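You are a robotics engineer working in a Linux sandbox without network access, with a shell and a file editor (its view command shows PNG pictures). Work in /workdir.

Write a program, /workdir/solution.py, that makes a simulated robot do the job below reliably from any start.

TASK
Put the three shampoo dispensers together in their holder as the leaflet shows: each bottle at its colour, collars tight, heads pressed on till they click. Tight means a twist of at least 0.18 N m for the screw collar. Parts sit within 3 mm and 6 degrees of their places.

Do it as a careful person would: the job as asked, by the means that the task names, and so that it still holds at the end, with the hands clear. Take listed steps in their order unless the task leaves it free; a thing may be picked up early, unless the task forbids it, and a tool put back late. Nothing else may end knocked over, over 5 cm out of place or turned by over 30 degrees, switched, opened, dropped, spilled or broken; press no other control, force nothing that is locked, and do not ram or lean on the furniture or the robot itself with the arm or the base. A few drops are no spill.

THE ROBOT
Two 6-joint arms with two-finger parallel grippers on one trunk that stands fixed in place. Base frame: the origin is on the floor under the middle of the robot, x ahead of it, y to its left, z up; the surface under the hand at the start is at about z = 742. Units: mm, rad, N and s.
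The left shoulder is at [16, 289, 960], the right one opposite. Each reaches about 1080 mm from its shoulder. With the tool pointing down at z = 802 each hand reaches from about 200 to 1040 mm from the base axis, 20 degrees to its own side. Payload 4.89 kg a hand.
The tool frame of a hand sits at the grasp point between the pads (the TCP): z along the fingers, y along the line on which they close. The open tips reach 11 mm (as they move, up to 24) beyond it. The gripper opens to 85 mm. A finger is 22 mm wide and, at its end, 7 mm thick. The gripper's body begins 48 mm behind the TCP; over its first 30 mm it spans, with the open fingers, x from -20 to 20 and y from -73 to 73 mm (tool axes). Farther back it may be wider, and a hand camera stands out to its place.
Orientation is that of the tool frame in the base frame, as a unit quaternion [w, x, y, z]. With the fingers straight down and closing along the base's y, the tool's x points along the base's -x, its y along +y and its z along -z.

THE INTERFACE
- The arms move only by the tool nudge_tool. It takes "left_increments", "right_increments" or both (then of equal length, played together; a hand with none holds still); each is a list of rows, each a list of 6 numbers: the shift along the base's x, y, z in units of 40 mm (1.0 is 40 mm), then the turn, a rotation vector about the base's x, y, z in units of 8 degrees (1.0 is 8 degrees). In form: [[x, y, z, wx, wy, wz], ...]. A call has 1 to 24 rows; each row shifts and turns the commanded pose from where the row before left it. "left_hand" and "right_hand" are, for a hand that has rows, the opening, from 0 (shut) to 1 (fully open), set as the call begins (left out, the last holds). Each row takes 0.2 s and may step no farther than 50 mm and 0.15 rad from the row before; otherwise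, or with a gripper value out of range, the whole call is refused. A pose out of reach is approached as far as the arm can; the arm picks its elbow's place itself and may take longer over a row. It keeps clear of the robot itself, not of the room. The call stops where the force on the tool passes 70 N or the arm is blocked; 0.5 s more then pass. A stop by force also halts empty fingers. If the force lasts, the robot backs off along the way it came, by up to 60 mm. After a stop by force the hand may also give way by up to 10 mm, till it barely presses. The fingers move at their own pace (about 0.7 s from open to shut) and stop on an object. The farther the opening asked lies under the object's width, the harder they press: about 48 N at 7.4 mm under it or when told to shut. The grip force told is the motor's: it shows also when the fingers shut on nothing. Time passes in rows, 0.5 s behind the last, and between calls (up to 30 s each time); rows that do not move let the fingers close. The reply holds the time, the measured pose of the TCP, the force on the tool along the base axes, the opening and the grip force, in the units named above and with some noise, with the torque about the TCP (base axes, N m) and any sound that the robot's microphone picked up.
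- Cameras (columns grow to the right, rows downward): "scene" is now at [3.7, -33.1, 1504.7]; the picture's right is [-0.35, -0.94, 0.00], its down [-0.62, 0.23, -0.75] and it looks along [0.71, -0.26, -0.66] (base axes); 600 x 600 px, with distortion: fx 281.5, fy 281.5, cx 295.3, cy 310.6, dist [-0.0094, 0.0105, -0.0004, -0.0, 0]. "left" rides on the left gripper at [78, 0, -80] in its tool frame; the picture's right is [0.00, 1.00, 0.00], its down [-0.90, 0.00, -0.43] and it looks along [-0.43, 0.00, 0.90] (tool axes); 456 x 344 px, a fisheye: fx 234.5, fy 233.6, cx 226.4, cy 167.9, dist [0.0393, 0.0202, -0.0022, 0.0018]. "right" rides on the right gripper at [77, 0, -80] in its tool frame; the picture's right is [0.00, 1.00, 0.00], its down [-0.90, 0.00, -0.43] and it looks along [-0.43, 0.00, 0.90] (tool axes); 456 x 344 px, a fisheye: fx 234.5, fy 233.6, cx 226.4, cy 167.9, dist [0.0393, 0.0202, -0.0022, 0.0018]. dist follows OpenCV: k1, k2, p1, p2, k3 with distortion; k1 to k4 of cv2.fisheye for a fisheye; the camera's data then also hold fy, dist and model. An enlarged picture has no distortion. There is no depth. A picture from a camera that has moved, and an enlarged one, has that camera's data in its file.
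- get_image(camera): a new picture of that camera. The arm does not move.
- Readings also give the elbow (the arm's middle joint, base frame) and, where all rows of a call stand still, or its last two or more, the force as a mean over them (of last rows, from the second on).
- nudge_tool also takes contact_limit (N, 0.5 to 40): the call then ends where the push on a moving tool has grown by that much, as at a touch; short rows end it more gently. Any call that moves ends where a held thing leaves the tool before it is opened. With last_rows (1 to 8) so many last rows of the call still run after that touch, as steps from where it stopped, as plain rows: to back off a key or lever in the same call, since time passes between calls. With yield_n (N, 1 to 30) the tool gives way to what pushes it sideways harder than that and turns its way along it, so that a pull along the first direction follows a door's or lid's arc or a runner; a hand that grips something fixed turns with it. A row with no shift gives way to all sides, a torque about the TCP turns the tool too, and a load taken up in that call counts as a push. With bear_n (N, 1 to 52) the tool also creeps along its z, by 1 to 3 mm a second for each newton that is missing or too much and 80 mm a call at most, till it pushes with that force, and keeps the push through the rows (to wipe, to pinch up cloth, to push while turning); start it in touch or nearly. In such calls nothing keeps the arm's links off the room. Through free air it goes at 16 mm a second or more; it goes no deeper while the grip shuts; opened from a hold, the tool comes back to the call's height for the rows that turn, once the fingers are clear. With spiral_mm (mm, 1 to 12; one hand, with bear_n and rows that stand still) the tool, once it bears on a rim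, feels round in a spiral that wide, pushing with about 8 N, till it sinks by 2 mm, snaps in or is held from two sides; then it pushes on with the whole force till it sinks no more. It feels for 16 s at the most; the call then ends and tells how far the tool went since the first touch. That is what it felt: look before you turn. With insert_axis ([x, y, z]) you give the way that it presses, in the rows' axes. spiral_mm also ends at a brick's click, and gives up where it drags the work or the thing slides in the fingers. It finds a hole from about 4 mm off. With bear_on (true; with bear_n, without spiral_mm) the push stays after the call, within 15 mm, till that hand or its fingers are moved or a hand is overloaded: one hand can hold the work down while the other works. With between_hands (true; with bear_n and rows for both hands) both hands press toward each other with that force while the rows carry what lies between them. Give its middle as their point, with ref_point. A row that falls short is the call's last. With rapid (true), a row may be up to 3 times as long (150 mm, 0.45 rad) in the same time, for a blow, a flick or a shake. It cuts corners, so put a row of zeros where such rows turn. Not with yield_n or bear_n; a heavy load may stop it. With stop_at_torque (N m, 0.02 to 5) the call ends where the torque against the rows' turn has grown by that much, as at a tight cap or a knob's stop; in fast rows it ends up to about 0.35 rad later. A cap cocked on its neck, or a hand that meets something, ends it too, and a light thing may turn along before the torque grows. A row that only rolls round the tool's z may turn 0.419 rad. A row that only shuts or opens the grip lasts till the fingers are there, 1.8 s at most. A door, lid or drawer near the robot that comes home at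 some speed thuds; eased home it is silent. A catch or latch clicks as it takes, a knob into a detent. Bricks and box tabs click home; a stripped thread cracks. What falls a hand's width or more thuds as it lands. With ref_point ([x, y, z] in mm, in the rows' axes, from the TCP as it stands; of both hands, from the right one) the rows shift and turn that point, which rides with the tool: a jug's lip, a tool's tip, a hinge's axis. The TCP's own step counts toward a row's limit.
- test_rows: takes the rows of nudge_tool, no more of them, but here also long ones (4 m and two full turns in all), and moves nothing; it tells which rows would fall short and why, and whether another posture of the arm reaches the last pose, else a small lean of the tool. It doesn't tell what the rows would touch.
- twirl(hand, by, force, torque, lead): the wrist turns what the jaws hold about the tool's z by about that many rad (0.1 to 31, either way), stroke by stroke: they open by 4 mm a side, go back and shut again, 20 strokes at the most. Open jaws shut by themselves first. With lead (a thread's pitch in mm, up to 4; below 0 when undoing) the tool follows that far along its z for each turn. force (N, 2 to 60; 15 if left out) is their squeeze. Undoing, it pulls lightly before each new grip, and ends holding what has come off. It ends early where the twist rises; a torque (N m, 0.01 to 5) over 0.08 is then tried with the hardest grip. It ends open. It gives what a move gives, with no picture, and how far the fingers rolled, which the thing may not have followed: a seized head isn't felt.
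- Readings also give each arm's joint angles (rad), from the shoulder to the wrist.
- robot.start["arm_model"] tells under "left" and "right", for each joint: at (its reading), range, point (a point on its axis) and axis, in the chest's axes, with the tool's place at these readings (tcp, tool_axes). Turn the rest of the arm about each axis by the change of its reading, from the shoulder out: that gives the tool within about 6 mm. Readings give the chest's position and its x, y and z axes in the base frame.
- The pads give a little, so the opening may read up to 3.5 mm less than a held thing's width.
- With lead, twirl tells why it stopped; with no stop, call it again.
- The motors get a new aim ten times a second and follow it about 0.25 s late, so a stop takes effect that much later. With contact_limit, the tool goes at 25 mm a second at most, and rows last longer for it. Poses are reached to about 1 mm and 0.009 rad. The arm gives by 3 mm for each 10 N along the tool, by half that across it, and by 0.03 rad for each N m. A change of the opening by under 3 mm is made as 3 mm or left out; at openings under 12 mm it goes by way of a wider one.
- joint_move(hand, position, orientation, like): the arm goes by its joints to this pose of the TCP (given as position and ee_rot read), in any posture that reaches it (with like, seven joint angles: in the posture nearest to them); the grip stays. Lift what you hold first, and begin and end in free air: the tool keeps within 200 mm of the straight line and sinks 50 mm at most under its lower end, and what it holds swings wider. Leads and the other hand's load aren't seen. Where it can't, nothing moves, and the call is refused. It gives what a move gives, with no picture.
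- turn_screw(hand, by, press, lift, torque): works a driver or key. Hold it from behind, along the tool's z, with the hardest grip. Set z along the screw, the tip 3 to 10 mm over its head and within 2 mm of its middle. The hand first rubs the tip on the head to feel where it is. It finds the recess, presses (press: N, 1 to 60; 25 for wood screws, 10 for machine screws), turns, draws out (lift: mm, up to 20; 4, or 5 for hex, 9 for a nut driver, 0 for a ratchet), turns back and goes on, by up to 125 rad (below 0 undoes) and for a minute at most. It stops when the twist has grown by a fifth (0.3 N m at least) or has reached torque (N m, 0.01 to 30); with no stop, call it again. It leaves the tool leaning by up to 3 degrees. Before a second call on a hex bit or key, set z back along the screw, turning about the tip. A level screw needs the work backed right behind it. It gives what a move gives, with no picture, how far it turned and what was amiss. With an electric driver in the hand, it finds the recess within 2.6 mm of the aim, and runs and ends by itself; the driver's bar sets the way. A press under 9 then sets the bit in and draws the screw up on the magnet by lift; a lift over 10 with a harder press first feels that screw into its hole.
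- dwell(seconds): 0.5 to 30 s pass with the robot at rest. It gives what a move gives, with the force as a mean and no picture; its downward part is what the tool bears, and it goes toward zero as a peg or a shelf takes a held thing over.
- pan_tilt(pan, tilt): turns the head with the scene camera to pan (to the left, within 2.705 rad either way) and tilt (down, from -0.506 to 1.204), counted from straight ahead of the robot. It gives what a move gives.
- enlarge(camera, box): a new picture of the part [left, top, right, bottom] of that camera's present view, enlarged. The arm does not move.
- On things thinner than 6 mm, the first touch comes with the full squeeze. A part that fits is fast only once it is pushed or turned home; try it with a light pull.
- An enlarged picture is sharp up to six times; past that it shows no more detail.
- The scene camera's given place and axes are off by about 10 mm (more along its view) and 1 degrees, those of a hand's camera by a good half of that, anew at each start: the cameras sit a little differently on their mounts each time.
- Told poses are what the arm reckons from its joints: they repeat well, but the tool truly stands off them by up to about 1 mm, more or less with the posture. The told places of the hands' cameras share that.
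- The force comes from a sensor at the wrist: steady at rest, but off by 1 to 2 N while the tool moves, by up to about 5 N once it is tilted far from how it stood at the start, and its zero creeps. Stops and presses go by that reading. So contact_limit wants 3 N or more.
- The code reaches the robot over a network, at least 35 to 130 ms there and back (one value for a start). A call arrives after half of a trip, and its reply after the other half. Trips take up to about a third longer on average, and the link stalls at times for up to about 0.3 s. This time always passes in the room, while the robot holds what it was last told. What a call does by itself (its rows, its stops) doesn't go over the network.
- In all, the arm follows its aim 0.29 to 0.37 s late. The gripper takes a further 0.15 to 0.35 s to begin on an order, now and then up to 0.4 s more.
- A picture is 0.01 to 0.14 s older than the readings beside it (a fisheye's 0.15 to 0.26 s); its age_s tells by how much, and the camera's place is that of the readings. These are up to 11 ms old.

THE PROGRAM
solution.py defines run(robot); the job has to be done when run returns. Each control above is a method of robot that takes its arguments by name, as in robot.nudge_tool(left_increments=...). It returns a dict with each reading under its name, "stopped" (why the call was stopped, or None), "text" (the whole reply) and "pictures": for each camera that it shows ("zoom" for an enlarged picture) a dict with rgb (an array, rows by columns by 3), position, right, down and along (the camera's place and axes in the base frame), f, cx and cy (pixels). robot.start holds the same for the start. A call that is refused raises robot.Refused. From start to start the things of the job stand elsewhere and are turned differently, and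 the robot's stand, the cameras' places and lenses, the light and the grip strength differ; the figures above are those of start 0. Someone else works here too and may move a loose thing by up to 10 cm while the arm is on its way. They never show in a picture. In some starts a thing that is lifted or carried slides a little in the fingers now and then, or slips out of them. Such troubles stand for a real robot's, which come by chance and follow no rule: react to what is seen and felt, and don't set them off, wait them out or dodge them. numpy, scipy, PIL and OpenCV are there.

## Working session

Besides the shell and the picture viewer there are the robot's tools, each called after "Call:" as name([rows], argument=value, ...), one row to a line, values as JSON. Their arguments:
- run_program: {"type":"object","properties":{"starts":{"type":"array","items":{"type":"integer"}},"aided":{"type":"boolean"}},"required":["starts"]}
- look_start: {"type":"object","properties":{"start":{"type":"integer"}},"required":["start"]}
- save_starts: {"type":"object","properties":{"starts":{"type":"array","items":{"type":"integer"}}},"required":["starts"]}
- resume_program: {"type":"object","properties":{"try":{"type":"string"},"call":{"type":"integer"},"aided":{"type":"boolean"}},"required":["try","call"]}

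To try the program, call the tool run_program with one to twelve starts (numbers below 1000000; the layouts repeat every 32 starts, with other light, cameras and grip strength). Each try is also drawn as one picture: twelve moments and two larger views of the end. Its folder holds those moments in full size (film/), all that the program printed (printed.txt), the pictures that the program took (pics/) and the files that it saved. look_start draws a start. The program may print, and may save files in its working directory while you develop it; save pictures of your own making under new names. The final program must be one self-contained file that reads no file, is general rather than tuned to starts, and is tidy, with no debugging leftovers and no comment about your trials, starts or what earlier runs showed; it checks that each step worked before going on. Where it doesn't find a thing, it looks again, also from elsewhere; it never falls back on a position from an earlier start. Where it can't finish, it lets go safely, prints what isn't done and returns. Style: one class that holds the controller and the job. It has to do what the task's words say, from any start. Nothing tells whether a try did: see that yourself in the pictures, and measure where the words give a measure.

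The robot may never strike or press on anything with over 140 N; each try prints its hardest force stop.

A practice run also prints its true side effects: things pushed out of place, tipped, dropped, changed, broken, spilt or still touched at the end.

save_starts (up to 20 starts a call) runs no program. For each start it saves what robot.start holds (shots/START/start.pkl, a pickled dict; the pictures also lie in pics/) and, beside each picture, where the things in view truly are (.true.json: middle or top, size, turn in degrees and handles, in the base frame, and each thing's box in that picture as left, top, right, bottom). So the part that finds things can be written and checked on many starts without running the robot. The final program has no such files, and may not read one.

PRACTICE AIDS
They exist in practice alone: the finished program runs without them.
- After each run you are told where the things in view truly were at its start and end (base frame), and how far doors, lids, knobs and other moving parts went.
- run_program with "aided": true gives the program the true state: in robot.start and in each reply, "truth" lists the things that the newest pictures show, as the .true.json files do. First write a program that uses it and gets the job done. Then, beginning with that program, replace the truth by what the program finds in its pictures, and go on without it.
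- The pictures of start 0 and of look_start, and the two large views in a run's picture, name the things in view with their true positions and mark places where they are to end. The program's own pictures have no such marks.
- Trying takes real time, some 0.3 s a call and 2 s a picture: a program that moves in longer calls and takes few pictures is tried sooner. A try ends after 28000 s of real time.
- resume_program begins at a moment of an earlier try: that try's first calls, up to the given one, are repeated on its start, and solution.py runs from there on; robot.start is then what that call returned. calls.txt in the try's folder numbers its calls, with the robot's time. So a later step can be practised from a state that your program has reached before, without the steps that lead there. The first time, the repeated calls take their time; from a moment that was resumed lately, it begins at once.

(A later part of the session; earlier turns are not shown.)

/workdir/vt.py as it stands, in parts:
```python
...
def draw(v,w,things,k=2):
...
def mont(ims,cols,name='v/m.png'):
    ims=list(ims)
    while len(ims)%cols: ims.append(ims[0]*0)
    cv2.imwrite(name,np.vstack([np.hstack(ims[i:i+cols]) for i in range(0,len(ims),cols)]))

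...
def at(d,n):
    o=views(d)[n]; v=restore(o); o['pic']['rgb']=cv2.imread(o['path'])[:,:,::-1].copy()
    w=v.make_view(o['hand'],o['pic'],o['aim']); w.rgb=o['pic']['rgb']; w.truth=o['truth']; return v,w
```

```bash
cd /workdir && grep -n '> put\|> tighten\|> press\|TROUBLE\|END' runs/017_start16/log.txt | sed 's/^[0-9]*://; s/  */ /g' | head -24; ./lg 17 16 60 2000 ' ~ \|>\|holder\|bottle\|detect' | cut -c1-170 | head -28
```

```text
 53 115 > put blue [109s cpu 20]
 71 143 > put yellow [146s cpu 22]
 89 171 > put pink [188s cpu 23]
 108 203 > put yellow [232s cpu 25]
 123 231 > put blue [270s cpu 27]
 138 257 > put pink [306s cpu 29]
 154 288 > put pink [347s cpu 31]
 166 304 > tighten collar [376s cpu 32]
 324 508 !! TROUBLE the pink collar is not tight yet
 324 508 > tighten collar [756s cpu 38]
 402 643 > put blue [976s cpu 47]
 414 659 > tighten collar [1003s cpu 48]
 504 841 > put yellow [1357s cpu 62]
 516 857 > tighten collar [1382s cpu 64]
 579 1004 > put pink [1663s cpu 73]
 588 1016 !! TROUBLE a head met something 11 mm over its place
 588 1016 > put yellow [1694s cpu 74]
 598 1029 !! TROUBLE a head met something 10 mm over its place
 598 1029 > put yellow [1732s cpu 76]
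 602 1032 !! TROUBLE the yellow dispenser does not look as it should
 602 1032 > put pink [1743s cpu 78]
 611 1044 !! TROUBLE a head met something 10 mm over its place
 611 1044 > put pink [1781s cpu 79]
 622 1066 !! TROUBLE the holder was not where it had been
 104 196 fit pump 1 [104] 0.76 share 0.85 moved [-0.2 0.1 0.1] [-0 0 0.1] [896.1 -364.8 814] yaw 0.1 tilt 0.0 ERR [-0.9 -0.8 0] true yaw -88.0 tilt 0
 110 206 fit pump 1 [110] 0.55 share 0.49 moved [0.1 -0 -0.8] [-0.1 0 0.1] [765.6 -83.2 958.3] yaw 3.0 tilt 0.2 ERR [-0.4 -0.2 -0.7] true yaw -85.0 tilt 0
 117 219 fit pump 1 [117] 0.73 share 0.68 moved [0.5 -0.6 0.6] [-0.3 0 0] [835.4 -80.7 833.3] yaw 3.2 tilt 0.3 ERR [0.4 -1.7 1.3] true yaw -85.0 tilt 0
 119 222 fit pump 1 [119] 0.75 share 0.83 moved [-0.2 -0.2 0.2] [-0.1 0 0.2] [890.4 -215.2 813.8] yaw 0.3 tilt 0.1 ERR [0.4 -1.2 -0.2] true yaw -88.0 tilt 0
 125 233 fit pump 1 [125] 0.71 share 0.58 moved [-0.5 -0.1 1] [0.3 -0 0] [851.9 0.4 960] yaw 3.0 tilt 0.3 ERR [-0.1 -0.6 1] true yaw -85.0 tilt 0
 132 246 fit pump 1 [132] 0.71 share 0.57 moved [-0.3 0.5 0.7] [-0.1 0.1 0.1] [851.8 2 833] yaw 3.4 tilt 0.1 ERR [-0.2 -1 1] true yaw -84.0 tilt 0
 134 249 fit pump 1 [134] 0.74 share 0.80 moved [0.1 0.2 0.2] [-0 0 0.3] [893.6 -289.9 814] yaw 0.5 tilt 0.0 ERR [0.6 -0.9 0] true yaw -88.0 tilt 0
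 140 260 fit pump 1 [140] 0.80 share 0.66 moved [-0 -0 0.5] [0.2 -0.2 0.1] [868.7 82.3 959.4] yaw 3.5 tilt 0.2 ERR [0.7 -0.7 0.4] true yaw -85.0 tilt 0
 148 274 fit pump 1 [148] 0.63 share 0.49 moved [0.3 0.5 0] [-0.1 -0 0.2] [868.6 82.1 832] yaw 3.7 tilt 0.1 ERR [0.6 -0.9 -0] true yaw -85.0 tilt 0
 150 280 fit collar 1 [150] 0.94 share 1.00 moved [1 -0.6 0.2] [0 -0 0] [811.8 -368.4 751] yaw -0.0 tilt 0.0 ERR [-0.2 -0.4 -0] true yaw 92.0 tilt 0
 156 291 fit collar 1 [156] 0.86 share 0.82 moved [0.3 -0.6 -0.1] [-0.5 0.4 -0.2] [858.1 58.4 951.6] yaw 3.0 tilt 0.7 ERR [0.1 -0.6 -0.4] true yaw 96.0 tilt 0
 166 304 fit collar 1 [166] 0.84 share 0.88 moved [-0.5 0.9 0.3] [-0.3 0 0] [868.1 82.6 877.2] yaw 3.5 tilt 0.3 ERR [0.1 -1.4 0.2] true yaw 96.0 tilt 0
 169 314 fit collar 1 [169] 0.73 share 0.81 moved [-0 0 -0.1] [-0 -0 -0] [868.1 83.1 877.4] yaw 3.3 tilt 0.0 ERR [0.1 -0.9 0.4] true yaw 96.0 tilt 0
 176 332 fit collar 1 [176] 0.72 share 0.79 moved [0 0 -0] [-0 0 -0] [867.9 82.2 875.8] yaw 1.8 tilt 0.0 ERR [-0.1 -0.8 -0.2] true yaw -23.0 tilt 0
 183 348 fit collar 1 [183] 0.76 share 0.79 moved [0 0 0.1] [-0 0 -0] [868.3 82.4 875.1] yaw 1.5 tilt 0.0 ERR [0.3 -0.6 0.1] true yaw -143.0 tilt 0
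 190 364 fit collar 1 [190] 0.75 share 0.79 moved [-0 0 -0] [-0 0 -0] [867.9 82.5 873.9] yaw 1.4 tilt 0.0 ERR [-0.1 -0.5 -0.1] true yaw 97.0 tilt 0
 198 378 fit collar 1 [198] 0.80 share 0.80 moved [0 0 0] [-0 0 0] [867.6 82.2 873.3] yaw 4.5 tilt 0.0 ERR [0.6 -0.8 -0.7] true yaw 31.0 tilt 0
 324 508 !! TROUBLE the pink collar is not tight yet
 326 513 fit collar 1 [326] 0.64 share 0.80 moved [0 0 -1] [-0 0 0] [868.1 82.6 872.4] yaw 1.9 tilt 0.0 ERR [0.1 -0.4 -0.6] true yaw -89.0 tilt 0
 333 529 fit collar 1 [333] 0.79 share 0.79 moved [0 -0 -0] [0 0 -0] [868.1 82.9 871.3] yaw 1.8 tilt 0.0 ERR [0.1 -0.1 -0.7] true yaw 166.0 tilt 0
 340 545 fit collar 1 [340] 0.75 share 0.80 moved [0 0 0.1] [-0 0 -0] [867.6 82.7 870.1] yaw 1.7 tilt 0.0 ERR [-0.4 -0.3 -0.9] true yaw 62.0 tilt 0
 347 560 fit collar 1 [347] 0.77 share 0.83 moved [0 -0 0.1] [-0 0 -0] [868.2 82.8 869.8] yaw 1.3 tilt 0.0 ERR [0.2 -0.2 -0.2] true yaw -43.0 tilt 0
 354 576 fit collar 1 [354] 0.75 share 0.79 moved [0 -0 -0.3] [-0 0 0] [868.6 83.4 868.6] yaw 2.2 tilt 0.0 ERR [0.6 0.4 -0.4] true yaw -148.0 tilt 0
 361 590 fit collar 1 [361] 0.75 share 0.78 moved [0 -0 -0.2] [0 -0 -0] [868.3 83.4 867.4] yaw 1.4 tilt 0.0 ERR [0.3 0.4 -0.6] true yaw 107.0 tilt 0
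 395 626 fit collar 1 [395] 0.73 share 0.80 moved [0 0 0.2] [-0 0 -0] [868.3 82.1 867.8] yaw 1.0 tilt 0.0 ERR [0.3 -0.9 -0.2] true yaw 82.0 tilt 0
 398 634 fit collar 1 [398] 0.81 share 1.00 moved [0.7 -1.1 0.1] [-0.1 0 -0.2] [808.4 -293.8 751] yaw -0.1 tilt 0.0 ERR [-0.6 -0.8 -0] true yaw 92.0 tilt 0
 404 646 fit collar 1 [404] 0.74 share 0.84 moved [0.1 -0.1 -0.3] [-0.5 0.3 -0.4] [835.9 -16.8 951.9] yaw 3.0 tilt 0.4 ERR [-0.1 -0.8 -0.1] true yaw 96.0 tilt 0
 414 659 fit collar 1 [414] 0.86 share 0.87 moved [-0.2 0 0.2] [-0.6 0.5 -0] [852.5 2.2 876.9] yaw 3.3 tilt 0.7 ERR [0.5 -0.8 -0.1] true yaw 96.0 tilt 0
```

```bash
cd /workdir && W=170 ./lg 17 16 158 206 'fit holder\|fit collar'; echo; W=170 ./lg 17 16 355 394 'fit'; echo;  W=190 ./lg 17 16 574 602
```

```text
 158 294 ~ r 3 [10.4 23.1 -24.8 0.6 -0.3 0.6] p [865.7 77.8 946.2] F [0.6 0.2 0.7] T [-0.01, 0.13, 0.02] w 35.5 g 27.9 
 159 295 ~ r 2 [0.3 0 -8.9 0 -0.2 0] contact_limit=6 p [866.6 77.7 938.1] F [0.1 0.5 0.4] T [-0.06, 0.06, -0.02] w 35.5 g 28.8 
 160 296 ~ r 2 [-0.5 0.1 -0.7 0 0 0] p [865.4 77.8 937] F [0.2 0.3 0.6] T [-0.05, 0.09, -0.01] w 35.5 g 28.2 
 161 298 ~ r 2 [0.7 0 0.4 0 0 0] p [866.6 77.6 937.2] F [0.3 0.3 0.9] T [-0.05, 0.09, -0.01] w 35.5 g 28.3 
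 162 299 ~ r 2 [-0.5 0.2 0.2 0 0 0] p [865.6 77.7 937.9] F [0.3 0.4 0.7] T [-0.08, 0.08, -0.02] w 35.5 g 28.1 
 163 301 ~ r 5 [0 0 -42.5 0 0 0] contact_limit=6 p [865.7 77.6 896.3] F [0.4 0.9 3.1] T [-0.17, 0.17, 0.01] w 35.5 g 28.1 
 164 302 ~ r 1 [0 0 0 0 0 0] _hand=48 p [865.5 77.5 895.3] F [0.5 0.5 2.1] T [-0.08, 0.13, 0.0] w 48.1 g 0.1 
 165 304 ~ r 7 [-11.6 -23.2 54.1 0 0 0] p [854.5 55.4 949] F [-0 0.1 0.3] T [0.01, 0.07, -0.01] w 48.1 g 0.1 
 166 304 > tighten collar [376s cpu 32]
 167 310 ~ r 24 [17.3 -0.4 1 -15.5 -45.8 125.6] _hand=48 p [871.8 54.6 950.1] F [-0.3 0.5 1] T [-0.08, -0.03, -0.05] w 48.1 g 0.0 
 168 314 ~ r 15 [-1.3 -3.7 0.9 -0 -26.1 67.8] _hand=48 p [870.6 50.9 951.3] F [-0.2 0.7 1.7] T [-0.19, -0.04, -0.04] w 48.1 g 0.2 
 169 314 fit bottle 3 [169] 0.74 share 0.49 moved [-0.1 0.2 -0] [-0 -0 -0.4] [868.1 83.1 810.5] yaw -11.9 tilt 0.0 ERR [0.1 -0.9 0.5] true yaw -102.0 tilt 0
 169 314 fit bottle 1 [169] 0.79 share 0.49 moved [-0 0 -0] [-0 -0 0.1] [868.1 83.1 810.5] yaw -11.8 tilt 0.0 ERR [0.1 -0.9 0.5] true yaw -102.0 tilt 0
 170 319 ~ r 4 [-2.2 27 -54.3 0.1 0.2 -0.4] contact_limit=8 p [867.7 78.2 896.9] F [-0.7 0.1 0.9] T [-0.03, -0.1, -0.05] w 48.1 g 0.0 
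 171 320 ~ r 1 [0 0 0 0 0 0] _hand=33 p [867.7 78.2 897] F [-0.7 0.2 1.1] T [-0.06, -0.08, -0.07] w 36.3 g 18.0 
 172 321 ~ r 1 [0 0 -0.6 0 0 0] p [867.7 78.2 897] F [-0.7 0.1 1.1] T [-0.03, -0.07, -0.07] w 36.3 g 17.9 
 173 326 ~ r 16 [-3.7 7.6 -1 0 0 -120] stop_at_torque=0.15 p [864 85 895.8] F [0.3 -1.6 3.3] T [-0.06, 0.11, 0.02] w 36.3 g 17.7 
 174 327 ~ r 1 [0 0 0 0 0 0] _hand=48 p [865.2 86 894.8] F [0.4 -0.7 0.7] T [0.01, 0.13, -0.01] w 48.5 g 0.0 
 175 332 ~ r 19 [1.7 -6.9 1 0 0 120] p [866.2 78.7 896.7] F [-0.8 0.4 1.1] T [-0.09, -0.05, -0.04] w 48.5 g 0.0 
 176 332 fit bottle 3 [176] 0.76 share 0.52 moved [-0 -0 -0] [-0 -0 -1.5] [867.9 82.2 809.9] yaw -13.4 tilt 0.0 ERR [-0.1 -0.8 -0.1] true yaw -104.0 tilt 0
 176 332 fit bottle 1 [176] 0.83 share 0.52 moved [0 -0 0] [-0 -0 -0] [867.9 82.2 810] yaw -13.4 tilt 0.0 ERR [-0.1 -0.8 -0] true yaw -104.0 tilt 0
 177 334 ~ r 2 [1.9 -1.6 -1.3 0.2 0 -1.6] contact_limit=8 p [868.3 77.4 895] F [-0.1 0.2 1.4] T [-0.08, 0.01, -0.02] w 48.5 g 0.0 
 178 336 ~ r 1 [0 0 0 0 0 0] _hand=33 p [868.2 77.2 895.1] F [-0.4 0 1.6] T [-0.07, -0.04, -0.05] w 36.3 g 17.5 
 179 336 ~ r 1 [0 0 -0.6 0 0 0] p [868.1 77.2 895.1] F [-0.3 0 1.3] T [-0.03, -0.02, -0.04] w 36.3 g 17.5 
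 180 342 ~ r 16 [-4.6 7.3 -1 0 0 -120] stop_at_torque=0.15 p [863.7 84.9 894.1] F [-0.9 -0.6 3.1] T [0.05, 0.08, 0.07] w 36.3 g 17.0 
 181 344 ~ r 1 [0 0 0 0 0 0] _hand=48 p [863.7 83.7 893.2] F [0.3 -0.1 1] T [0.0, 0.11, -0.01] w 48.5 g 0.1 
 182 348 ~ r 18 [5 -5.9 1 0 0 120] p [869.1 78.1 894.3] F [-0.5 0.3 1.2] T [-0.05, -0.01, -0.01] w 48.5 g 0.0 
 183 348 fit bottle 3 [183] 0.78 share 0.52 moved [-0 -0 0] [-0 -0 -0.3] [868.3 82.5 810.2] yaw -13.7 tilt 0.0 ERR [0.3 -0.5 0.2] true yaw -104.0 tilt 0
 183 348 fit bottle 1 [183] 0.83 share 0.52 moved [0 -0.1 0] [-0 -0 0.1] [868.3 82.4 810.2] yaw -13.7 tilt 0.0 ERR [0.3 -0.6 0.2] true yaw -104.0 tilt 0
 184 350 ~ r 2 [-0.6 -0.8 0.4 -0.4 -0.1 -0.1] contact_limit=8 p [868.2 77.2 895.3] F [0.1 0.3 1.2] T [-0.07, 0.02, 0.0] w 48.5 g 0.0 
 185 351 ~ r 1 [0 0 0 0 0 0] _hand=33 p [868.3 77.2 895.2] F [0.3 0.3 1] T [-0.09, 0.03, 0.0] w 35.5 g 18.1 
 186 352 ~ r 1 [0 0 -0.6 0 0 0] p [868.2 77.1 895.2] F [0.1 0.2 3.2] T [-0.04, 0.05, 0.01] w 35.5 g 18.2 
 187 358 ~ r 16 [-4.4 8.1 -1 0 0 -120] stop_at_torque=0.15 p [863.5 85 894.2] F [1.3 -1.5 3.6] T [-0.14, 0.09, 0.0] w 35.5 g 18.5 
 188 359 ~ r 1 [0 0 0 0 0 0] _hand=48 p [864.4 86 893.2] F [0.8 -0.6 0.8] T [0.03, 0.12, 0.0] w 48.1 g 0.1 
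 189 364 ~ r 18 [2.8 -8.8 1 0 0 119.9] p [867.2 76.9 894.4] F [-0.8 0.3 1] T [-0.07, -0.07, -0.05] w 48.1 g 0.1 
 190 364 fit bottle 3 [190] 0.81 share 0.51 moved [-0 -0 0] [-0 -0 -0.1] [867.9 82.5 810] yaw -13.7 tilt 0.0 ERR [-0.1 -0.5 -0] true yaw -104.0 tilt 0
 190 364 fit bottle 1 [190] 0.90 share 0.51 moved [0 -0 0] [-0 -0 -0] [867.9 82.5 810] yaw -13.7 tilt 0.0 ERR [-0.1 -0.5 0] true yaw -104.0 tilt 0
 191 366 ~ r 2 [0.8 0.5 -0.9 0.3 -0.2 -0.1] contact_limit=8 p [867 77.1 893.7] F [-0.1 0.2 1.5] T [-0.06, -0.01, -0.02] w 48.1 g 0.1 
 192 367 ~ r 2 [0.9 0.4 -0.2 0 0 0] p [868.2 77.9 893.4] F [0.2 0 1.3] T [-0.05, 0.03, -0.02] w 48.1 g 0.0 
 193 369 ~ r 1 [0 0 0 0 0 0] _hand=33 p [868.2 77.7 893.2] F [-0.4 0.3 1.3] T [-0.07, -0.1, -0.06] w 35.9 g 17.8 
 194 370 ~ r 1 [0 0 -0.6 0 0 0] p [868.2 77.7 893.2] F [-0.7 0.2 1.4] T [-0.05, -0.09, -0.06] w 35.9 g 17.6 
 195 374 ~ r 16 [-4.6 6.9 -1 0 0 -120] stop_at_torque=0.15 p [863.4 80 892.5] F [1.1 0.1 2.5] T [-0.14, 0.28, -0.01] w 35.9 g 17.1 !! stopped in row 11 (right hand): the 
 196 375 ~ r 1 [0 0 0 0 0 0] _hand=48 p [863.4 80.2 892.5] F [0.8 0.3 1.1] T [-0.05, 0.18, -0.01] w 48.5 g 0.0 
 197 378 ~ r 11 [4.8 -2.8 0.6 0 0 66] p [868.8 77.7 893.7] F [0.1 0.1 1.3] T [-0.08, 0.06, 0.02] w 48.5 g 0.0 
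 198 378 fit bottle 3 [198] 0.81 share 0.47 moved [-0.3 -0.1 0] [-0 -0 2.9] [867.6 82.2 810] yaw -10.7 tilt 0.0 ERR [-0.4 -0.8 -0] true yaw -100.0 tilt 0
 198 378 fit bottle 1 [198] 0.90 share 0.47 moved [0 -0.1 0] [-0 0 0] [867.6 82.2 810] yaw -10.7 tilt 0.0 ERR [-0.4 -0.8 -0] true yaw -100.0 tilt 0
 199 380 ~ r 2 [-0.8 -0.6 -0.7 -0.3 0.2 3] contact_limit=8 p [867.9 76.8 892.9] F [-0.1 0.4 1.3] T [-0.09, 0.0, -0.02] w 48.5 g 0.0 
 202 384 ~ r 1 [0 0 0 0 0 0] _hand=28 p [868 76.8 892.9] F [0.3 0.1 1] T [-0.04, 0.04, 0.0] w 36.3 g 37.4 
 203 385 ~ r 1 [-0.3 -0 -0 0 0 -3] p [867.7 76.8 892.9] F [0.3 0.6 1.7] T [-0.11, 0.02, 0.02] w 36.3 g 37.2 
 206 388 ~ r 1 [-0.3 -0 -0 0 0 -3] p [867.3 77 893.1] F [0.9 0.3 1.1] T [0.12, -0.15, -0.01] w 36.3 g 37.3 

 355 578 ~ r 2 [0.8 0.6 -0.7 0.1 -0 1.1] contact_limit=8 p [867.6 78.5 887.7] F [0.6 0.5 0.7] T [-0.08, 0.13, 0.02] w 48.5 g 0.1 
 356 580 ~ r 1 [0 0 0 0 0 0] _hand=33 p [867.6 78.5 887.6] F [0.5 0.4 0.8] T [-0.12, 0.05, 0.0] w 36.3 g 17.2 
 357 581 ~ r 1 [0 0 -0.6 0 0 0] p [867.6 78.5 887.6] F [0.6 0.1 1] T [-0.06, 0.09, 0.02] w 36.3 g 17.7 
 358 585 ~ r 14 [-3.5 7.2 -0.9 0 0 -105] stop_at_torque=0.15 p [864.1 84.5 886.7] F [2.1 -1.2 2.7] T [-0.12, 0.28, -0.01] w 36.3 g 17.4 
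 359 586 ~ r 1 [0 0 0 0 0 0] _hand=48 p [864.5 85.7 885.5] F [1.7 -0.2 1.3] T [-0.05, 0.27, -0.07] w 48.8 g 0.1 
 360 590 ~ r 17 [3 -6.9 0.9 0 0 105.1] p [867.4 78.5 887.3] F [0.1 0.5 0.6] T [-0.07, 0.05, -0.02] w 48.8 g 0.0 
 362 592 ~ r 2 [-0.3 -0.1 -0.3 -0 0 -1.2] contact_limit=8 p [867.4 78.5 887.3] F [0.8 0.5 1] T [-0.09, 0.13, 0.03] w 48.8 g 0.1 
 365 596 ~ r 1 [0 0 0 0 0 0] _hand=28 p [867.4 78.5 887.3] F [0.8 0.3 1] T [-0.05, 0.11, 0.03] w 35.9 g 33.0 
 366 597 ~ r 1 [-0.3 0.1 -0 0 0 -3] p [866.8 78.6 887] F [1.6 0.4 0.9] T [-0.14, -0.03, 0.02] w 35.9 g 33.1 
 369 600 ~ r 1 [-0.2 0.1 -0 0 0 -3] p [866.9 78.6 886.8] F [0.5 0.9 1.8] T [-0.15, 0.09, 0.03] w 35.9 g 33.4 
 372 603 ~ r 1 [-0.2 0.1 -0 0 0 -3] p [866.7 78.6 886.8] F [0.8 0.6 0.4] T [-0.08, 0.14, 0.05] w 35.9 g 33.2 
 375 606 ~ r 1 [-0.2 0.1 -0 0 0 -3] p [866.6 78.7 886.8] F [0.5 0.2 0.5] T [0.02, 0.11, 0.07] w 35.9 g 33.6 
 378 609 ~ r 1 [-0.2 0.1 -0 0 0 -3] p [866.3 78.9 886.8] F [0.4 0.2 1] T [-0.08, 0.09, 0.11] w 35.9 g 33.6 
 381 612 ~ r 1 [-0.2 0.1 -0 0 0 -3] p [865.9 78.6 887.1] F [0.9 0.7 1] T [-0.07, 0.11, 0.21] w 35.9 g 33.1 
 384 615 ~ r 1 [-0.2 0.1 -0 0 0 -3] p [865.8 78.8 887.1] F [0.9 0.6 1.2] T [-0.15, 0.19, 0.35] w 35.9 g 33.2 
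 387 618 ~ r 1 [-0.2 0.1 -0 0 0 -3] p [865.5 78.9 887] F [1.1 0.5 1.1] T [-0.11, 0.13, 0.5] w 35.9 g 33.7 
 390 621 ~ r 1 [-0.2 0.2 -0 0 0 -3] p [865.4 79 887] F [0.8 0.2 0.7] T [-0.12, 0.07, 0.62] w 35.9 g 33.3 
 393 624 ~ r 1 [0 0 0 0 0 0] _hand=48 p [865.4 79.1 887] F [0.9 0.2 0.8] T [-0.04, 0.2, 0.02] w 48.1 g 0.1 
 394 626 ~ r 7 [-16.5 -19.4 54.3 0 0 0] p [848.9 59.7 941.4] F [0.4 0.2 0.2] T [0.01, 0.04, -0.02] w 48.1 g 0.0 

 574 996 ~ l 19 [280.8 -440.2 -371.1 -2.5 -11.9 -4.6] _hand=39 p [715.7 -217.8 830.3] F [-0.2 -1 0.6] T [0.06, -0.01, 0.02] w 39.2 g 0.0 
 575 996 fit head 1 [575] 0.86 share 1.00 moved [0.2 -1 0.8] [-0 -0 1] [730.8 -222.2 753.5] yaw -177.7 tilt 0.0 ERR [0.3 -0.6 0.5] true yaw -88.0 tilt 0
 576 997 ~ l 1 [2.3 -1.5 -9 0.2 -0.1 1.1] p [717.7 -219.4 821.6] F [-0.4 -0.8 1.3] T [0.12, 0.0, 0.04] w 39.2 g 0.0 
 577 1000 ~ l 4 [10.4 -2.2 -49.2 -0.4 0.4 -0] contact_limit=8 p [728.9 -221.2 772.4] F [-0.6 -0.8 1.1] T [0.11, -0.04, 0.02] w 39.2 g 0.0 
 578 1002 ~ l 1 [0 0 0 0 0 0] _hand=17 p [728.9 -221.2 772.4] F [-0.6 -0.6 1.1] T [0.08, 0.01, 0.02] w 24.8 g 30.0 
 579 1004 ~ l 7 [0 0 72 0 0 0] p [728.7 -221.2 844.5] F [-0.8 -0.2 0.1] T [0.02, -0.06, -0.01] w 24.8 g 30.4 
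 579 1004 > put pink [1663s cpu 73]
 580 1008 ~ l 12 [137.9 304.1 128 -0.1 0 -14] p [866.2 82.5 972] F [-0.5 -0.1 0.3] T [0.07, -0.04, 0.02] w 24.8 g 29.6 
 581 1008 fit head 1 [581] 0.78 share 0.61 moved [-0.2 -0.2 0.4] [0 0.3 0.3] [867.9 81.4 953.4] yaw 168.6 tilt 0.3 ERR [0.6 -0.5 0.5] true yaw -101.0 tilt 0
 582 1008 fit holder 10 [582] 0.74 share 0.39 moved [-0.2 -0.5 0.8] [0 0 -0] [851.6 1.3 758.4] yaw -101.8 tilt 0.0 ERR [-0.4 -0.7 0.4] true yaw -102.0 tilt 0
 582 1008 fit bottle 3 [582] 0.70 share 0.33 moved [0 0.1 0] [-0 0 0.2] [868.3 82 810.1] yaw -14.0 tilt 0.0 ERR [0.3 -1 0.1] true yaw -104.0 tilt 0
 583 1010 ~ l 3 [0.3 0.2 -24.1 -0.1 -0.2 -0.4] p [866.4 82.5 947.8] F [-0.4 -0.5 0.6] T [0.02, -0.03, 0.02] w 24.8 g 29.9 
 584 1012 ~ l 2 [0.1 0.2 -8.9 -0.1 -0.2 0.1] contact_limit=6 p [867.4 83.2 939.5] F [-1.1 -0.6 0.5] T [0.1, -0.13, 0.03] w 24.8 g 29.5 
 585 1013 ~ l 2 [-0.8 -0.5 -0.6 0 0 0] p [866.1 82.3 938.5] F [-0.7 -1.1 0.5] T [0.17, -0.06, 0.04] w 24.8 g 29.5 
 586 1014 ~ l 2 [0.5 0.4 0.4 0 0 0] p [866.2 82.4 938.6] F [-0.9 -0.8 0.5] T [0.13, -0.09, 0.03] w 24.8 g 30.4 
 587 1015 ~ l 2 [0.4 0.3 0.3 0 0 0] p [867.2 83.4 939.5] F [-0.8 -0.4 0.6] T [0.07, -0.07, 0.02] w 24.8 g 29.5 
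 588 1016 ~ l 2 [0 0 -19.6 0 0 0] contact_limit=6 p [867.3 83.2 932] F [-0.8 -0.5 1.1] T [0.06, -0.03, 0.02] w 24.8 g 30.1 !! stopped in row 2 (left hand): the force on the tool changed by a
 588 1016 !! TROUBLE a head met something 11 mm over its place
 588 1016 > install [1694s cpu 74]
 588 1016 > put yellow [1694s cpu 74]
 589 1018 ~ l 2 [0 0 15.9 0 0 0] p [867.3 83.1 948.2] F [-0.9 -0.2 -0.1] T [0.04, -0.1, 0.0] w 24.8 g 29.8 
 590 1020 ~ l 7 [-34.3 -160.2 24.7 -0.1 -0.2 0.1] p [832.9 -77 972.6] F [-0.7 -0.1 0.2] T [0.01, -0.06, 0.0] w 24.8 g 29.9 
 591 1020 fit head 1 [591] 0.72 share 0.62 moved [-0.5 -0.1 0.2] [0.1 -0 -0.2] [834.3 -78.3 954.3] yaw 168.4 tilt 0.3 ERR [0 -1.2 0.2] true yaw -102.0 tilt 0
 592 1020 fit holder 10 [592] 0.75 share 0.37 moved [0.2 -0 -0.3] [0 -0 0] [851.8 1.2 758.2] yaw -101.7 tilt 0.0 ERR [-0.2 -0.8 0.2] true yaw -102.0 tilt 0
 592 1020 fit bottle 3 [592] 0.70 share 0.33 moved [-0.2 0.1 -0] [-0 -0 -0.2] [835.1 -78.8 810] yaw -14.3 tilt 0.0 ERR [0.1 -0.8 -0] true yaw -104.0 tilt 0
 593 1023 ~ l 3 [0.6 0.1 -25.2 0.1 0.3 -0.2] p [832.9 -76.7 947.8] F [-0.7 -0.7 0.5] T [0.08, -0.07, 0.02] w 24.8 g 29.8 
 594 1024 ~ l 2 [0.6 -0.2 -9.4 0.1 0.3 -0.2] contact_limit=6 p [833.6 -77.4 938.4] F [-0.8 -1.3 1.1] T [0.19, -0.07, 0.05] w 24.8 g 29.3 
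 595 1025 ~ l 2 [0 0.5 0 0 0 0] p [833.6 -77.4 938.5] F [-0.7 -1.2 0.9] T [0.19, -0.05, 0.05] w 24.8 g 29.7 
 596 1026 ~ l 2 [0 0.5 -0.1 0 0 0] p [833.7 -76 938.4] F [-0.7 -1 0.6] T [0.16, -0.07, 0.04] w 24.8 g 29.4 
 597 1028 ~ l 2 [-0.1 -0.9 0 0 0 0] p [833.4 -77.2 938.5] F [-1 -0.4 0.3] T [0.07, -0.11, 0.03] w 24.8 g 30.0 
 598 1029 ~ l 2 [0 0 -19.1 0 0 0] contact_limit=6 p [833.8 -77.2 930.2] F [-0.1 -0.1 0.5] T [0.03, 0.05, 0.01] w 24.8 g 29.9 !! stopped in row 2 (left hand): the force on the tool changed by
 598 1029 !! TROUBLE a head met something 10 mm over its place
 598 1029 > install [1731s cpu 76]
 598 1029 > put yellow [1732s cpu 76]
 599 1030 ~ l 2 [0 0 17.2 0 0 0] p [833.8 -77.4 947.4] F [-0.5 -0.8 -0.2] T [0.12, -0.04, 0.0] w 24.8 g 30.2 
 600 1032 ~ l 3 [-0.3 0.5 25 0.1 -0.5 0.2] p [833.7 -76.7 973] F [-1 -0.3 0] T [0.03, -0.09, 0.0] w 24.8 g 29.7 
 601 1032 fit head 1 [601] 0.75 share 0.63 moved [-0 0 -0.2] [-0 0 -0.1] [835 -77.9 954.5] yaw 167.8 tilt 0.1 ERR [-0.3 -0.7 0.5] true yaw -102.0 tilt 0
 602 1032 fit holder 10 [602] 0.55 share 0.38 moved [0.3 0 -0.1] [0 0 0.1] [852.1 1.3 758.1] yaw -101.7 tilt 0.0 ERR [0.1 -0.7 0.1] true yaw -102.0 tilt 0
 602 1032 fit bottle 3 [602] 0.23 share 0.33 moved [-0.3 0.6 -0] [-0 -0 0.2] [835.3 -78.2 809.9] yaw -14.0 tilt 0.0 ERR [0.3 -1.2 -43.1] true yaw -104.0 tilt 0
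 602 1032 !! TROUBLE the yellow dispenser does not look as it should
 602 1032 > install [1743s cpu 77]
 602 1032 > put pink [1743s cpu 78]
```

```bash
cd /workdir && f=$(grep -l "heard" -r runs/*/printed.txt runs/*/log.txt); echo $f; for g in $f; do echo $g; grep nudge $g | sed 's/ee_rot[^|]*|//; s/contact_force[^|]*|//; s/ft_torque[^|]*|//; s/right joints[^|]*//; s/pics=.. //' | cut -c1-220 | tail -22; done; grep '!!' runs/017_start16/log.txt | grep -o 'stopped in.*' | cut -c1-300 | head -8
```

```text
runs/008_start16/printed.txt
runs/008_start16/printed.txt
#10 nudge_tool right {} [2.5s] stopped=None :: time_s: 243.2 | position: [852.6, 2.9, 902.5] |   mean force: [-1.79, -0.96, 29.51] |  gripper_width: 24.8 | grasp_force: 37.9 | 
#11 nudge_tool right {} [2.7s] stopped=None :: time_s: 244.6 | position: [852.5, 2.6, 900.9] |   mean force: [-0.31, -0.34, 30.24] |  gripper_width: 24.8 | grasp_force: 37.9 | 
#12 nudge_tool right {} [3.1s] stopped=None :: time_s: 245.9 | position: [852.6, 2.7, 900.8] |   mean force: [-2.72, -0.69, 33.05] |  gripper_width: 24.8 | grasp_force: 37.4 | 
#13 nudge_tool right {} [2.9s] stopped=None :: time_s: 247.2 | position: [852.5, 2.6, 900.8] |   mean force: [-0.68, -0.49, 36.02] |  gripper_width: 24.8 | grasp_force: 37.6 | 
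#14 nudge_tool right {} [3.3s] stopped=None :: time_s: 248.5 | position: [852.6, 2.7, 900.8] |   mean force: [-3.53, -0.96, 39.47] |  gripper_width: 24.8 | grasp_force: 38.0 | 
#15 nudge_tool right {} [3.2s] stopped=None :: time_s: 249.9 | position: [852.5, 2.6, 900.8] |   mean force: [-0.85, -0.58, 42.58] |  gripper_width: 24.8 | grasp_force: 37.8 | 
#16 nudge_tool right {} [3.4s] stopped=None :: time_s: 251.2 | position: [852.6, 2.7, 900.7] |   mean force: [-4.01, -1.28, 45.99] |  gripper_width: 24.8 | grasp_force: 38.0 | 
#17 nudge_tool right {} [3.5s] stopped=None :: time_s: 252.5 | position: [852.5, 2.6, 900.7] |   mean force: [-0.84, -0.72, 49.2] |  gripper_width: 24.8 | grasp_force: 37.8 | 
#18 nudge_tool right {} [3.7s] stopped=None :: time_s: 253.9 | position: [852.6, 2.7, 900.7] |   mean force: [-4.16, -1.44, 52.59] |  gripper_width: 24.8 | grasp_force: 38.5 | 
#19 nudge_tool right {} [3.6s] stopped=None :: time_s: 255.2 | position: [852.4, 2.6, 900.6] |   mean force: [-1.11, -0.88, 55.77] |  gripper_width: 24.8 | grasp_force: 37.8 | 
#20 nudge_tool right {} [3.7s] stopped=None :: time_s: 256.5 | position: [852.5, 2.6, 900.6] |   mean force: [-4.21, -1.47, 59.19] |  gripper_width: 24.8 | grasp_force: 38.0 | 
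#21 nudge_tool right {} [3.9s] stopped=None :: time_s: 257.9 | position: [852.5, 2.6, 900.6] |   mean force: [-4.24, -1.53, 62.46] |  gripper_width: 24.8 | grasp_force: 37.9 | 
#22 nudge_tool right {} [4.1s] stopped=None :: time_s: 259.2 | position: [852.4, 2.6, 900.5] |   mean force: [-1.56, -1.03, 65.37] |  gripper_width: 24.8 | grasp_force: 38.2 | 
#24 nudge_tool right {} [5.6s] stopped=None :: time_s: 261.4 | position: [852.6, 2.7, 900.6] |   mean force: [-1.12, -0.77, 33.07] |  gripper_width: 24.8 | grasp_force: 37.7 | 
#25 nudge_tool right {'right_hand': 0.5294117647058824} [3.4s] stopped=None :: time_s: 263.6 | position: [852.6, 2.6, 900.7] |   mean force: [0.04, 0.56, 1.09] |  gripper_width: 45.1 | grasp_force: 0.0 | 
#26 nudge_tool right {} [0.8s] stopped=None :: time_s: 264.9 | position: [844.9, 2.0, 971.1] |    gripper_width: 45.1 | grasp_force: 0.1 | 
#28 nudge_tool right {'right_hand': 0.0} [0.8s] stopped=None :: time_s: 266.3 | position: [835.6, -76.3, 988.9] |    gripper_width: 0.0 | grasp_force: 30.2 | 
#29 nudge_tool right {} [1.0s] stopped=None :: time_s: 267.6 | position: [756.6, -59.3, 991.0] |    gripper_width: 0.0 | grasp_force: 30.6 | 
#30 nudge_tool right {} [1.5s] stopped=None :: time_s: 269.6 | position: [757.5, -60.0, 785.4] |    gripper_width: 0.0 | grasp_force: 30.9 | 
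#31 nudge_tool right {'contact_limit': 20} [3.7s] stopped=None :: time_s: 272.7 | position: [789.0, -66.0, 786.3] |    gripper_width: 0.0 | grasp_force: 30.2 | 
#33 nudge_tool right {'contact_limit': 20} [5.2s] stopped=None :: time_s: 275.9 | position: [824.6, -73.9, 785.8] |    gripper_width: 0.0 | grasp_force: 30.8 | 
#35 nudge_tool right {'contact_limit': 20} [5.1s] stopped=None :: time_s: 279.1 | position: [859.4, -81.1, 786.0] |    gripper_width: 0.0 | grasp_force: 30.4 | 
stopped in row 11 (right hand): the torque grew by the amount asked
stopped in row 21 (right hand): the torque grew by the amount asked
stopped in row 2 (left hand): the force on the tool changed by as much as was asked
stopped in row 2 (left hand): the force on the tool changed by as much as was asked
stopped in row 2 (left hand): the force on the tool changed by as much as was asked
```

```bash
cd /workdir && cat > t.py <<'E'
from vt import *
ims=[]
for n in (110,176,581,582,591,602):
    v,w=at('runs/017_start16',n); ims.append(draw(v,w,[] if n in(581,591) else [v.holder]+v.parts,1))
mont(ims,3)
E
python t.py
```

```text
(no output)
```

View /workdir/v/m.png

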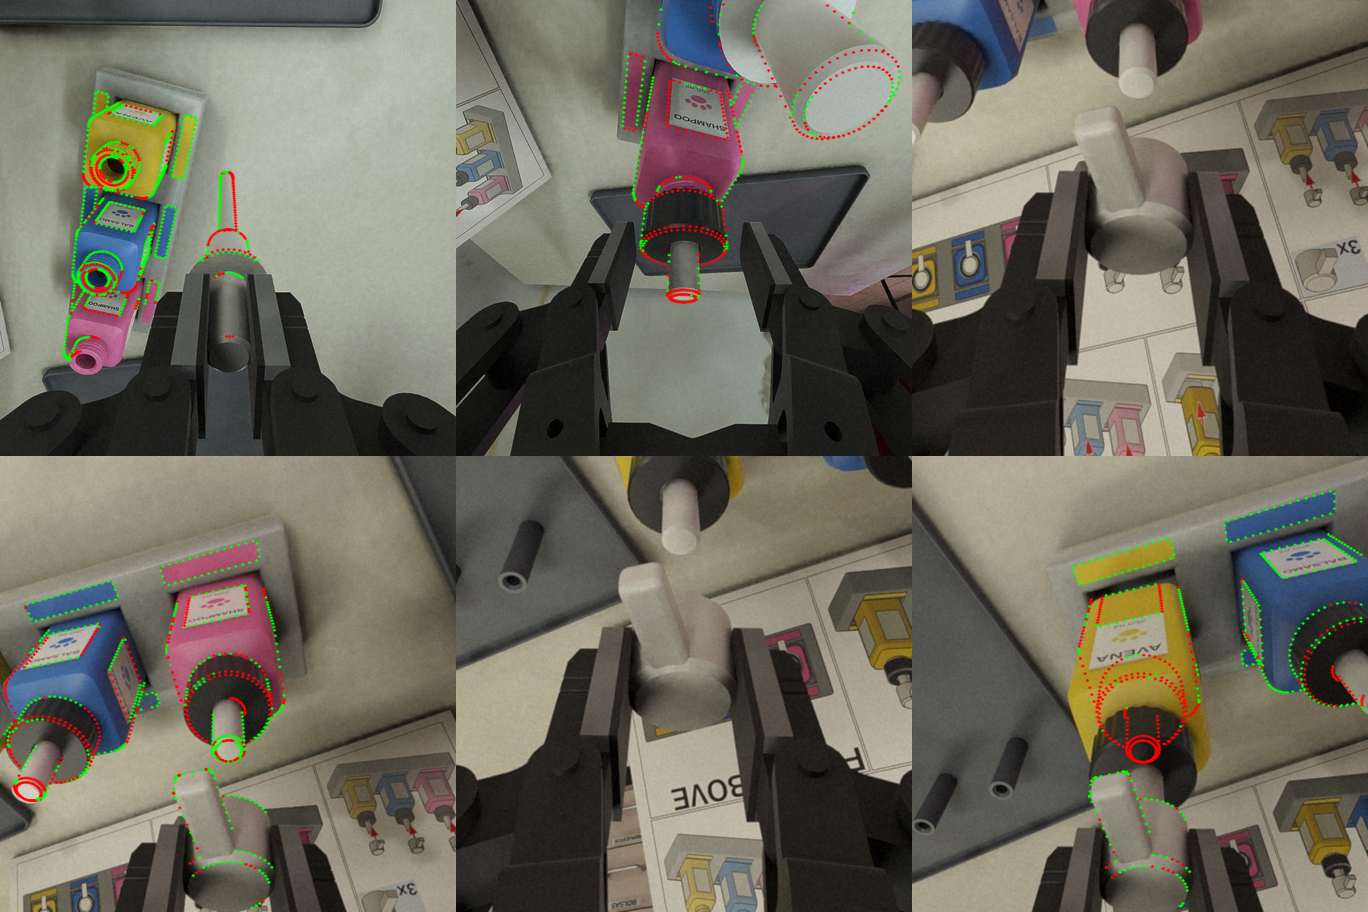

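```bash
cd /workdir && for g in runs/007_start16/printed.txt runs/008_start16/printed.txt; do echo $g; grep nudge $g | sed 's/ee_rot[^|]*|//; s/ft_torque[^|]*|//; s/right joints[^|]*//; s/pics=.. //; s/nudge_tool//; s/time_s[^|]*|//' | cut -c1-240 | if [ $g = runs/007_start16/printed.txt ]; then tail -14; else head -9; fi; done; W=200 ./lg 17 9 1100 1170 'fit holder' | grep -B7 -A3 'met some'; grep TROUBLE runs/017_start9/log.txt | head -6
```

```text
runs/007_start16/printed.txt
#38  right {} [2.7s] stopped=None ::  position: [851.6, 2.5, 924.7] |  contact_force: [-1.0, -0.2, 21.1] | mean force: [-0.95, -0.16, 20.62] |  gripper_width: 24.8 | grasp_force: 37.9 | 
#39  right {} [2.9s] stopped=None ::  position: [851.7, 2.6, 924.3] |  contact_force: [-2.5, -0.5, 22.3] | mean force: [-2.49, -0.35, 22.64] |  gripper_width: 24.8 | grasp_force: 37.5 | 
#40  right {} [2.7s] stopped=None ::  position: [851.4, 2.6, 924.1] |  contact_force: [-1.0, -0.1, 23.6] | mean force: [-1.03, -0.23, 23.55] |  gripper_width: 24.8 | grasp_force: 37.6 | 
#41  right {} [2.7s] stopped=None ::  position: [851.7, 2.7, 923.9] |  contact_force: [-2.5, -0.1, 25.3] | mean force: [-2.49, -0.42, 25.51] |  gripper_width: 24.8 | grasp_force: 37.2 | 
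#42  right {} [2.8s] stopped=None ::  position: [851.5, 2.7, 923.8] |  contact_force: [-0.9, -0.3, 25.0] | mean force: [-1.05, -0.24, 25.34] |  gripper_width: 24.8 | grasp_force: 38.1 | 
#43  right {} [2.8s] stopped=None ::  position: [851.8, 2.6, 923.9] |  contact_force: [-0.9, -0.6, 27.6] | mean force: [-0.76, -0.28, 27.23] |  gripper_width: 24.8 | grasp_force: 37.8 | 
#44  right {} [2.9s] stopped=None ::  position: [851.9, 2.6, 923.5] |  contact_force: [-1.4, 0.0, 28.8] | mean force: [-2.07, -0.42, 28.61] |  gripper_width: 24.8 | grasp_force: 37.6 | 
#45  right {} [2.9s] stopped=None ::  position: [851.8, 2.7, 922.0] |  contact_force: [-0.7, 0.0, 28.7] | mean force: [-0.91, -0.27, 29.37] |  gripper_width: 24.8 | grasp_force: 37.3 | 
#47  right {} [3.7s] stopped=None ::  position: [852.1, 2.9, 921.9] |  contact_force: [-0.3, 0.2, 13.2] | mean force: [-0.46, 0.16, 13.35] |  gripper_width: 24.8 | grasp_force: 37.7 | 
#48  right {'right_hand': 0.5294117647058824} [2.7s] stopped=None ::  position: [852.0, 2.8, 922.0] |  contact_force: [0.0, 0.8, 0.8] | mean force: [0.19, 0.59, 0.86] |  gripper_width: 44.8 | grasp_force: 0.0 | 
#49  right {} [0.5s] stopped=None ::  position: [851.3, 2.0, 936.8] |  contact_force: [0.3, 0.2, 0.8] |  gripper_width: 44.8 | grasp_force: 0.1 | right hand out of reach, approached as far as the arm can: row 1 (row 1: joint 3 at its end (1
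#51  right {'right_hand': 0.0} [1.7s] stopped=None ::  position: [760.2, -19.6, 960.1] |  contact_force: [0.4, 0.1, 0.8] |  gripper_width: 0.0 | grasp_force: 28.9 | 
#52  right {} [0.8s] stopped=None ::  position: [779.5, 17.2, 960.2] |  contact_force: [0.4, -0.4, 0.6] |  gripper_width: 0.0 | grasp_force: 29.4 | 
#53  right {} [1.0s] stopped=None ::  position: [770.0, 18.7, 860.1] |  contact_force: [0.1, -0.2, -0.3] |  gripper_width: 0.0 | grasp_force: 28.9 | 
runs/008_start16/printed.txt
#1  right {} [2.6s] stopped=None ::  position: [852.1, 2.6, 920.0] |  contact_force: [-1.4, -1.2, 29.0] | mean force: [-1.5, -0.86, 29.56] |  gripper_width: 24.8 | grasp_force: 37.3 | 
#2  right {} [2.9s] stopped=None ::  position: [852.0, 2.8, 918.8] |  contact_force: [-1.5, -1.1, 29.3] | mean force: [-1.69, -1.0, 29.59] |  gripper_width: 24.8 | grasp_force: 37.6 | 
#3  right {} [2.5s] stopped=None ::  position: [852.3, 2.5, 916.6] |  contact_force: [-1.1, -1.0, 29.9] | mean force: [-1.59, -0.83, 29.8] |  gripper_width: 24.8 | grasp_force: 38.1 | 
#4  right {} [2.7s] stopped=None ::  position: [852.3, 2.5, 916.4] |  contact_force: [-2.4, -1.0, 33.2] | mean force: [-1.83, -0.84, 32.71] |  gripper_width: 24.8 | grasp_force: 37.9 | 
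#5  right {} [2.8s] stopped=None ::  position: [852.4, 2.6, 912.1] |  contact_force: [-1.8, -1.7, 29.0] | mean force: [-2.02, -1.4, 29.44] |  gripper_width: 24.8 | grasp_force: 38.5 | | heard: snap
#6  right {} [2.7s] stopped=None ::  position: [852.5, 2.6, 912.1] |  contact_force: [-2.7, -1.7, 31.4] | mean force: [-2.58, -1.78, 31.6] |  gripper_width: 24.8 | grasp_force: 38.1 | 
#7  right {} [2.7s] stopped=None ::  position: [852.6, 2.7, 908.6] |  contact_force: [-2.0, -1.6, 28.4] | mean force: [-2.92, -1.8, 32.87] |  gripper_width: 24.8 | grasp_force: 37.4 | 
#8  right {} [2.6s] stopped=None ::  position: [852.7, 2.6, 906.2] |  contact_force: [-2.2, -0.6, 27.9] | mean force: [-2.45, -0.94, 28.64] |  gripper_width: 24.8 | grasp_force: 38.4 | 
#9  right {} [2.5s] stopped=None ::  position: [852.6, 2.9, 903.8] |  contact_force: [0.3, -0.5, 28.8] | mean force: [0.2, -0.61, 28.75] |  gripper_width: 24.8 | grasp_force: 37.6 | 
 281   436   !! TROUBLE the pink collar is not tight yet
 371   539   !! TROUBLE the pink collar is not tight yet
 490   686   !! TROUBLE the pink collar is not tight yet
 588   801   !! TROUBLE the pink collar is not tight yet
 801  1061   !! TROUBLE the blue collar is not tight yet
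 966  1247   !! TROUBLE the blue collar is not tight yet
```

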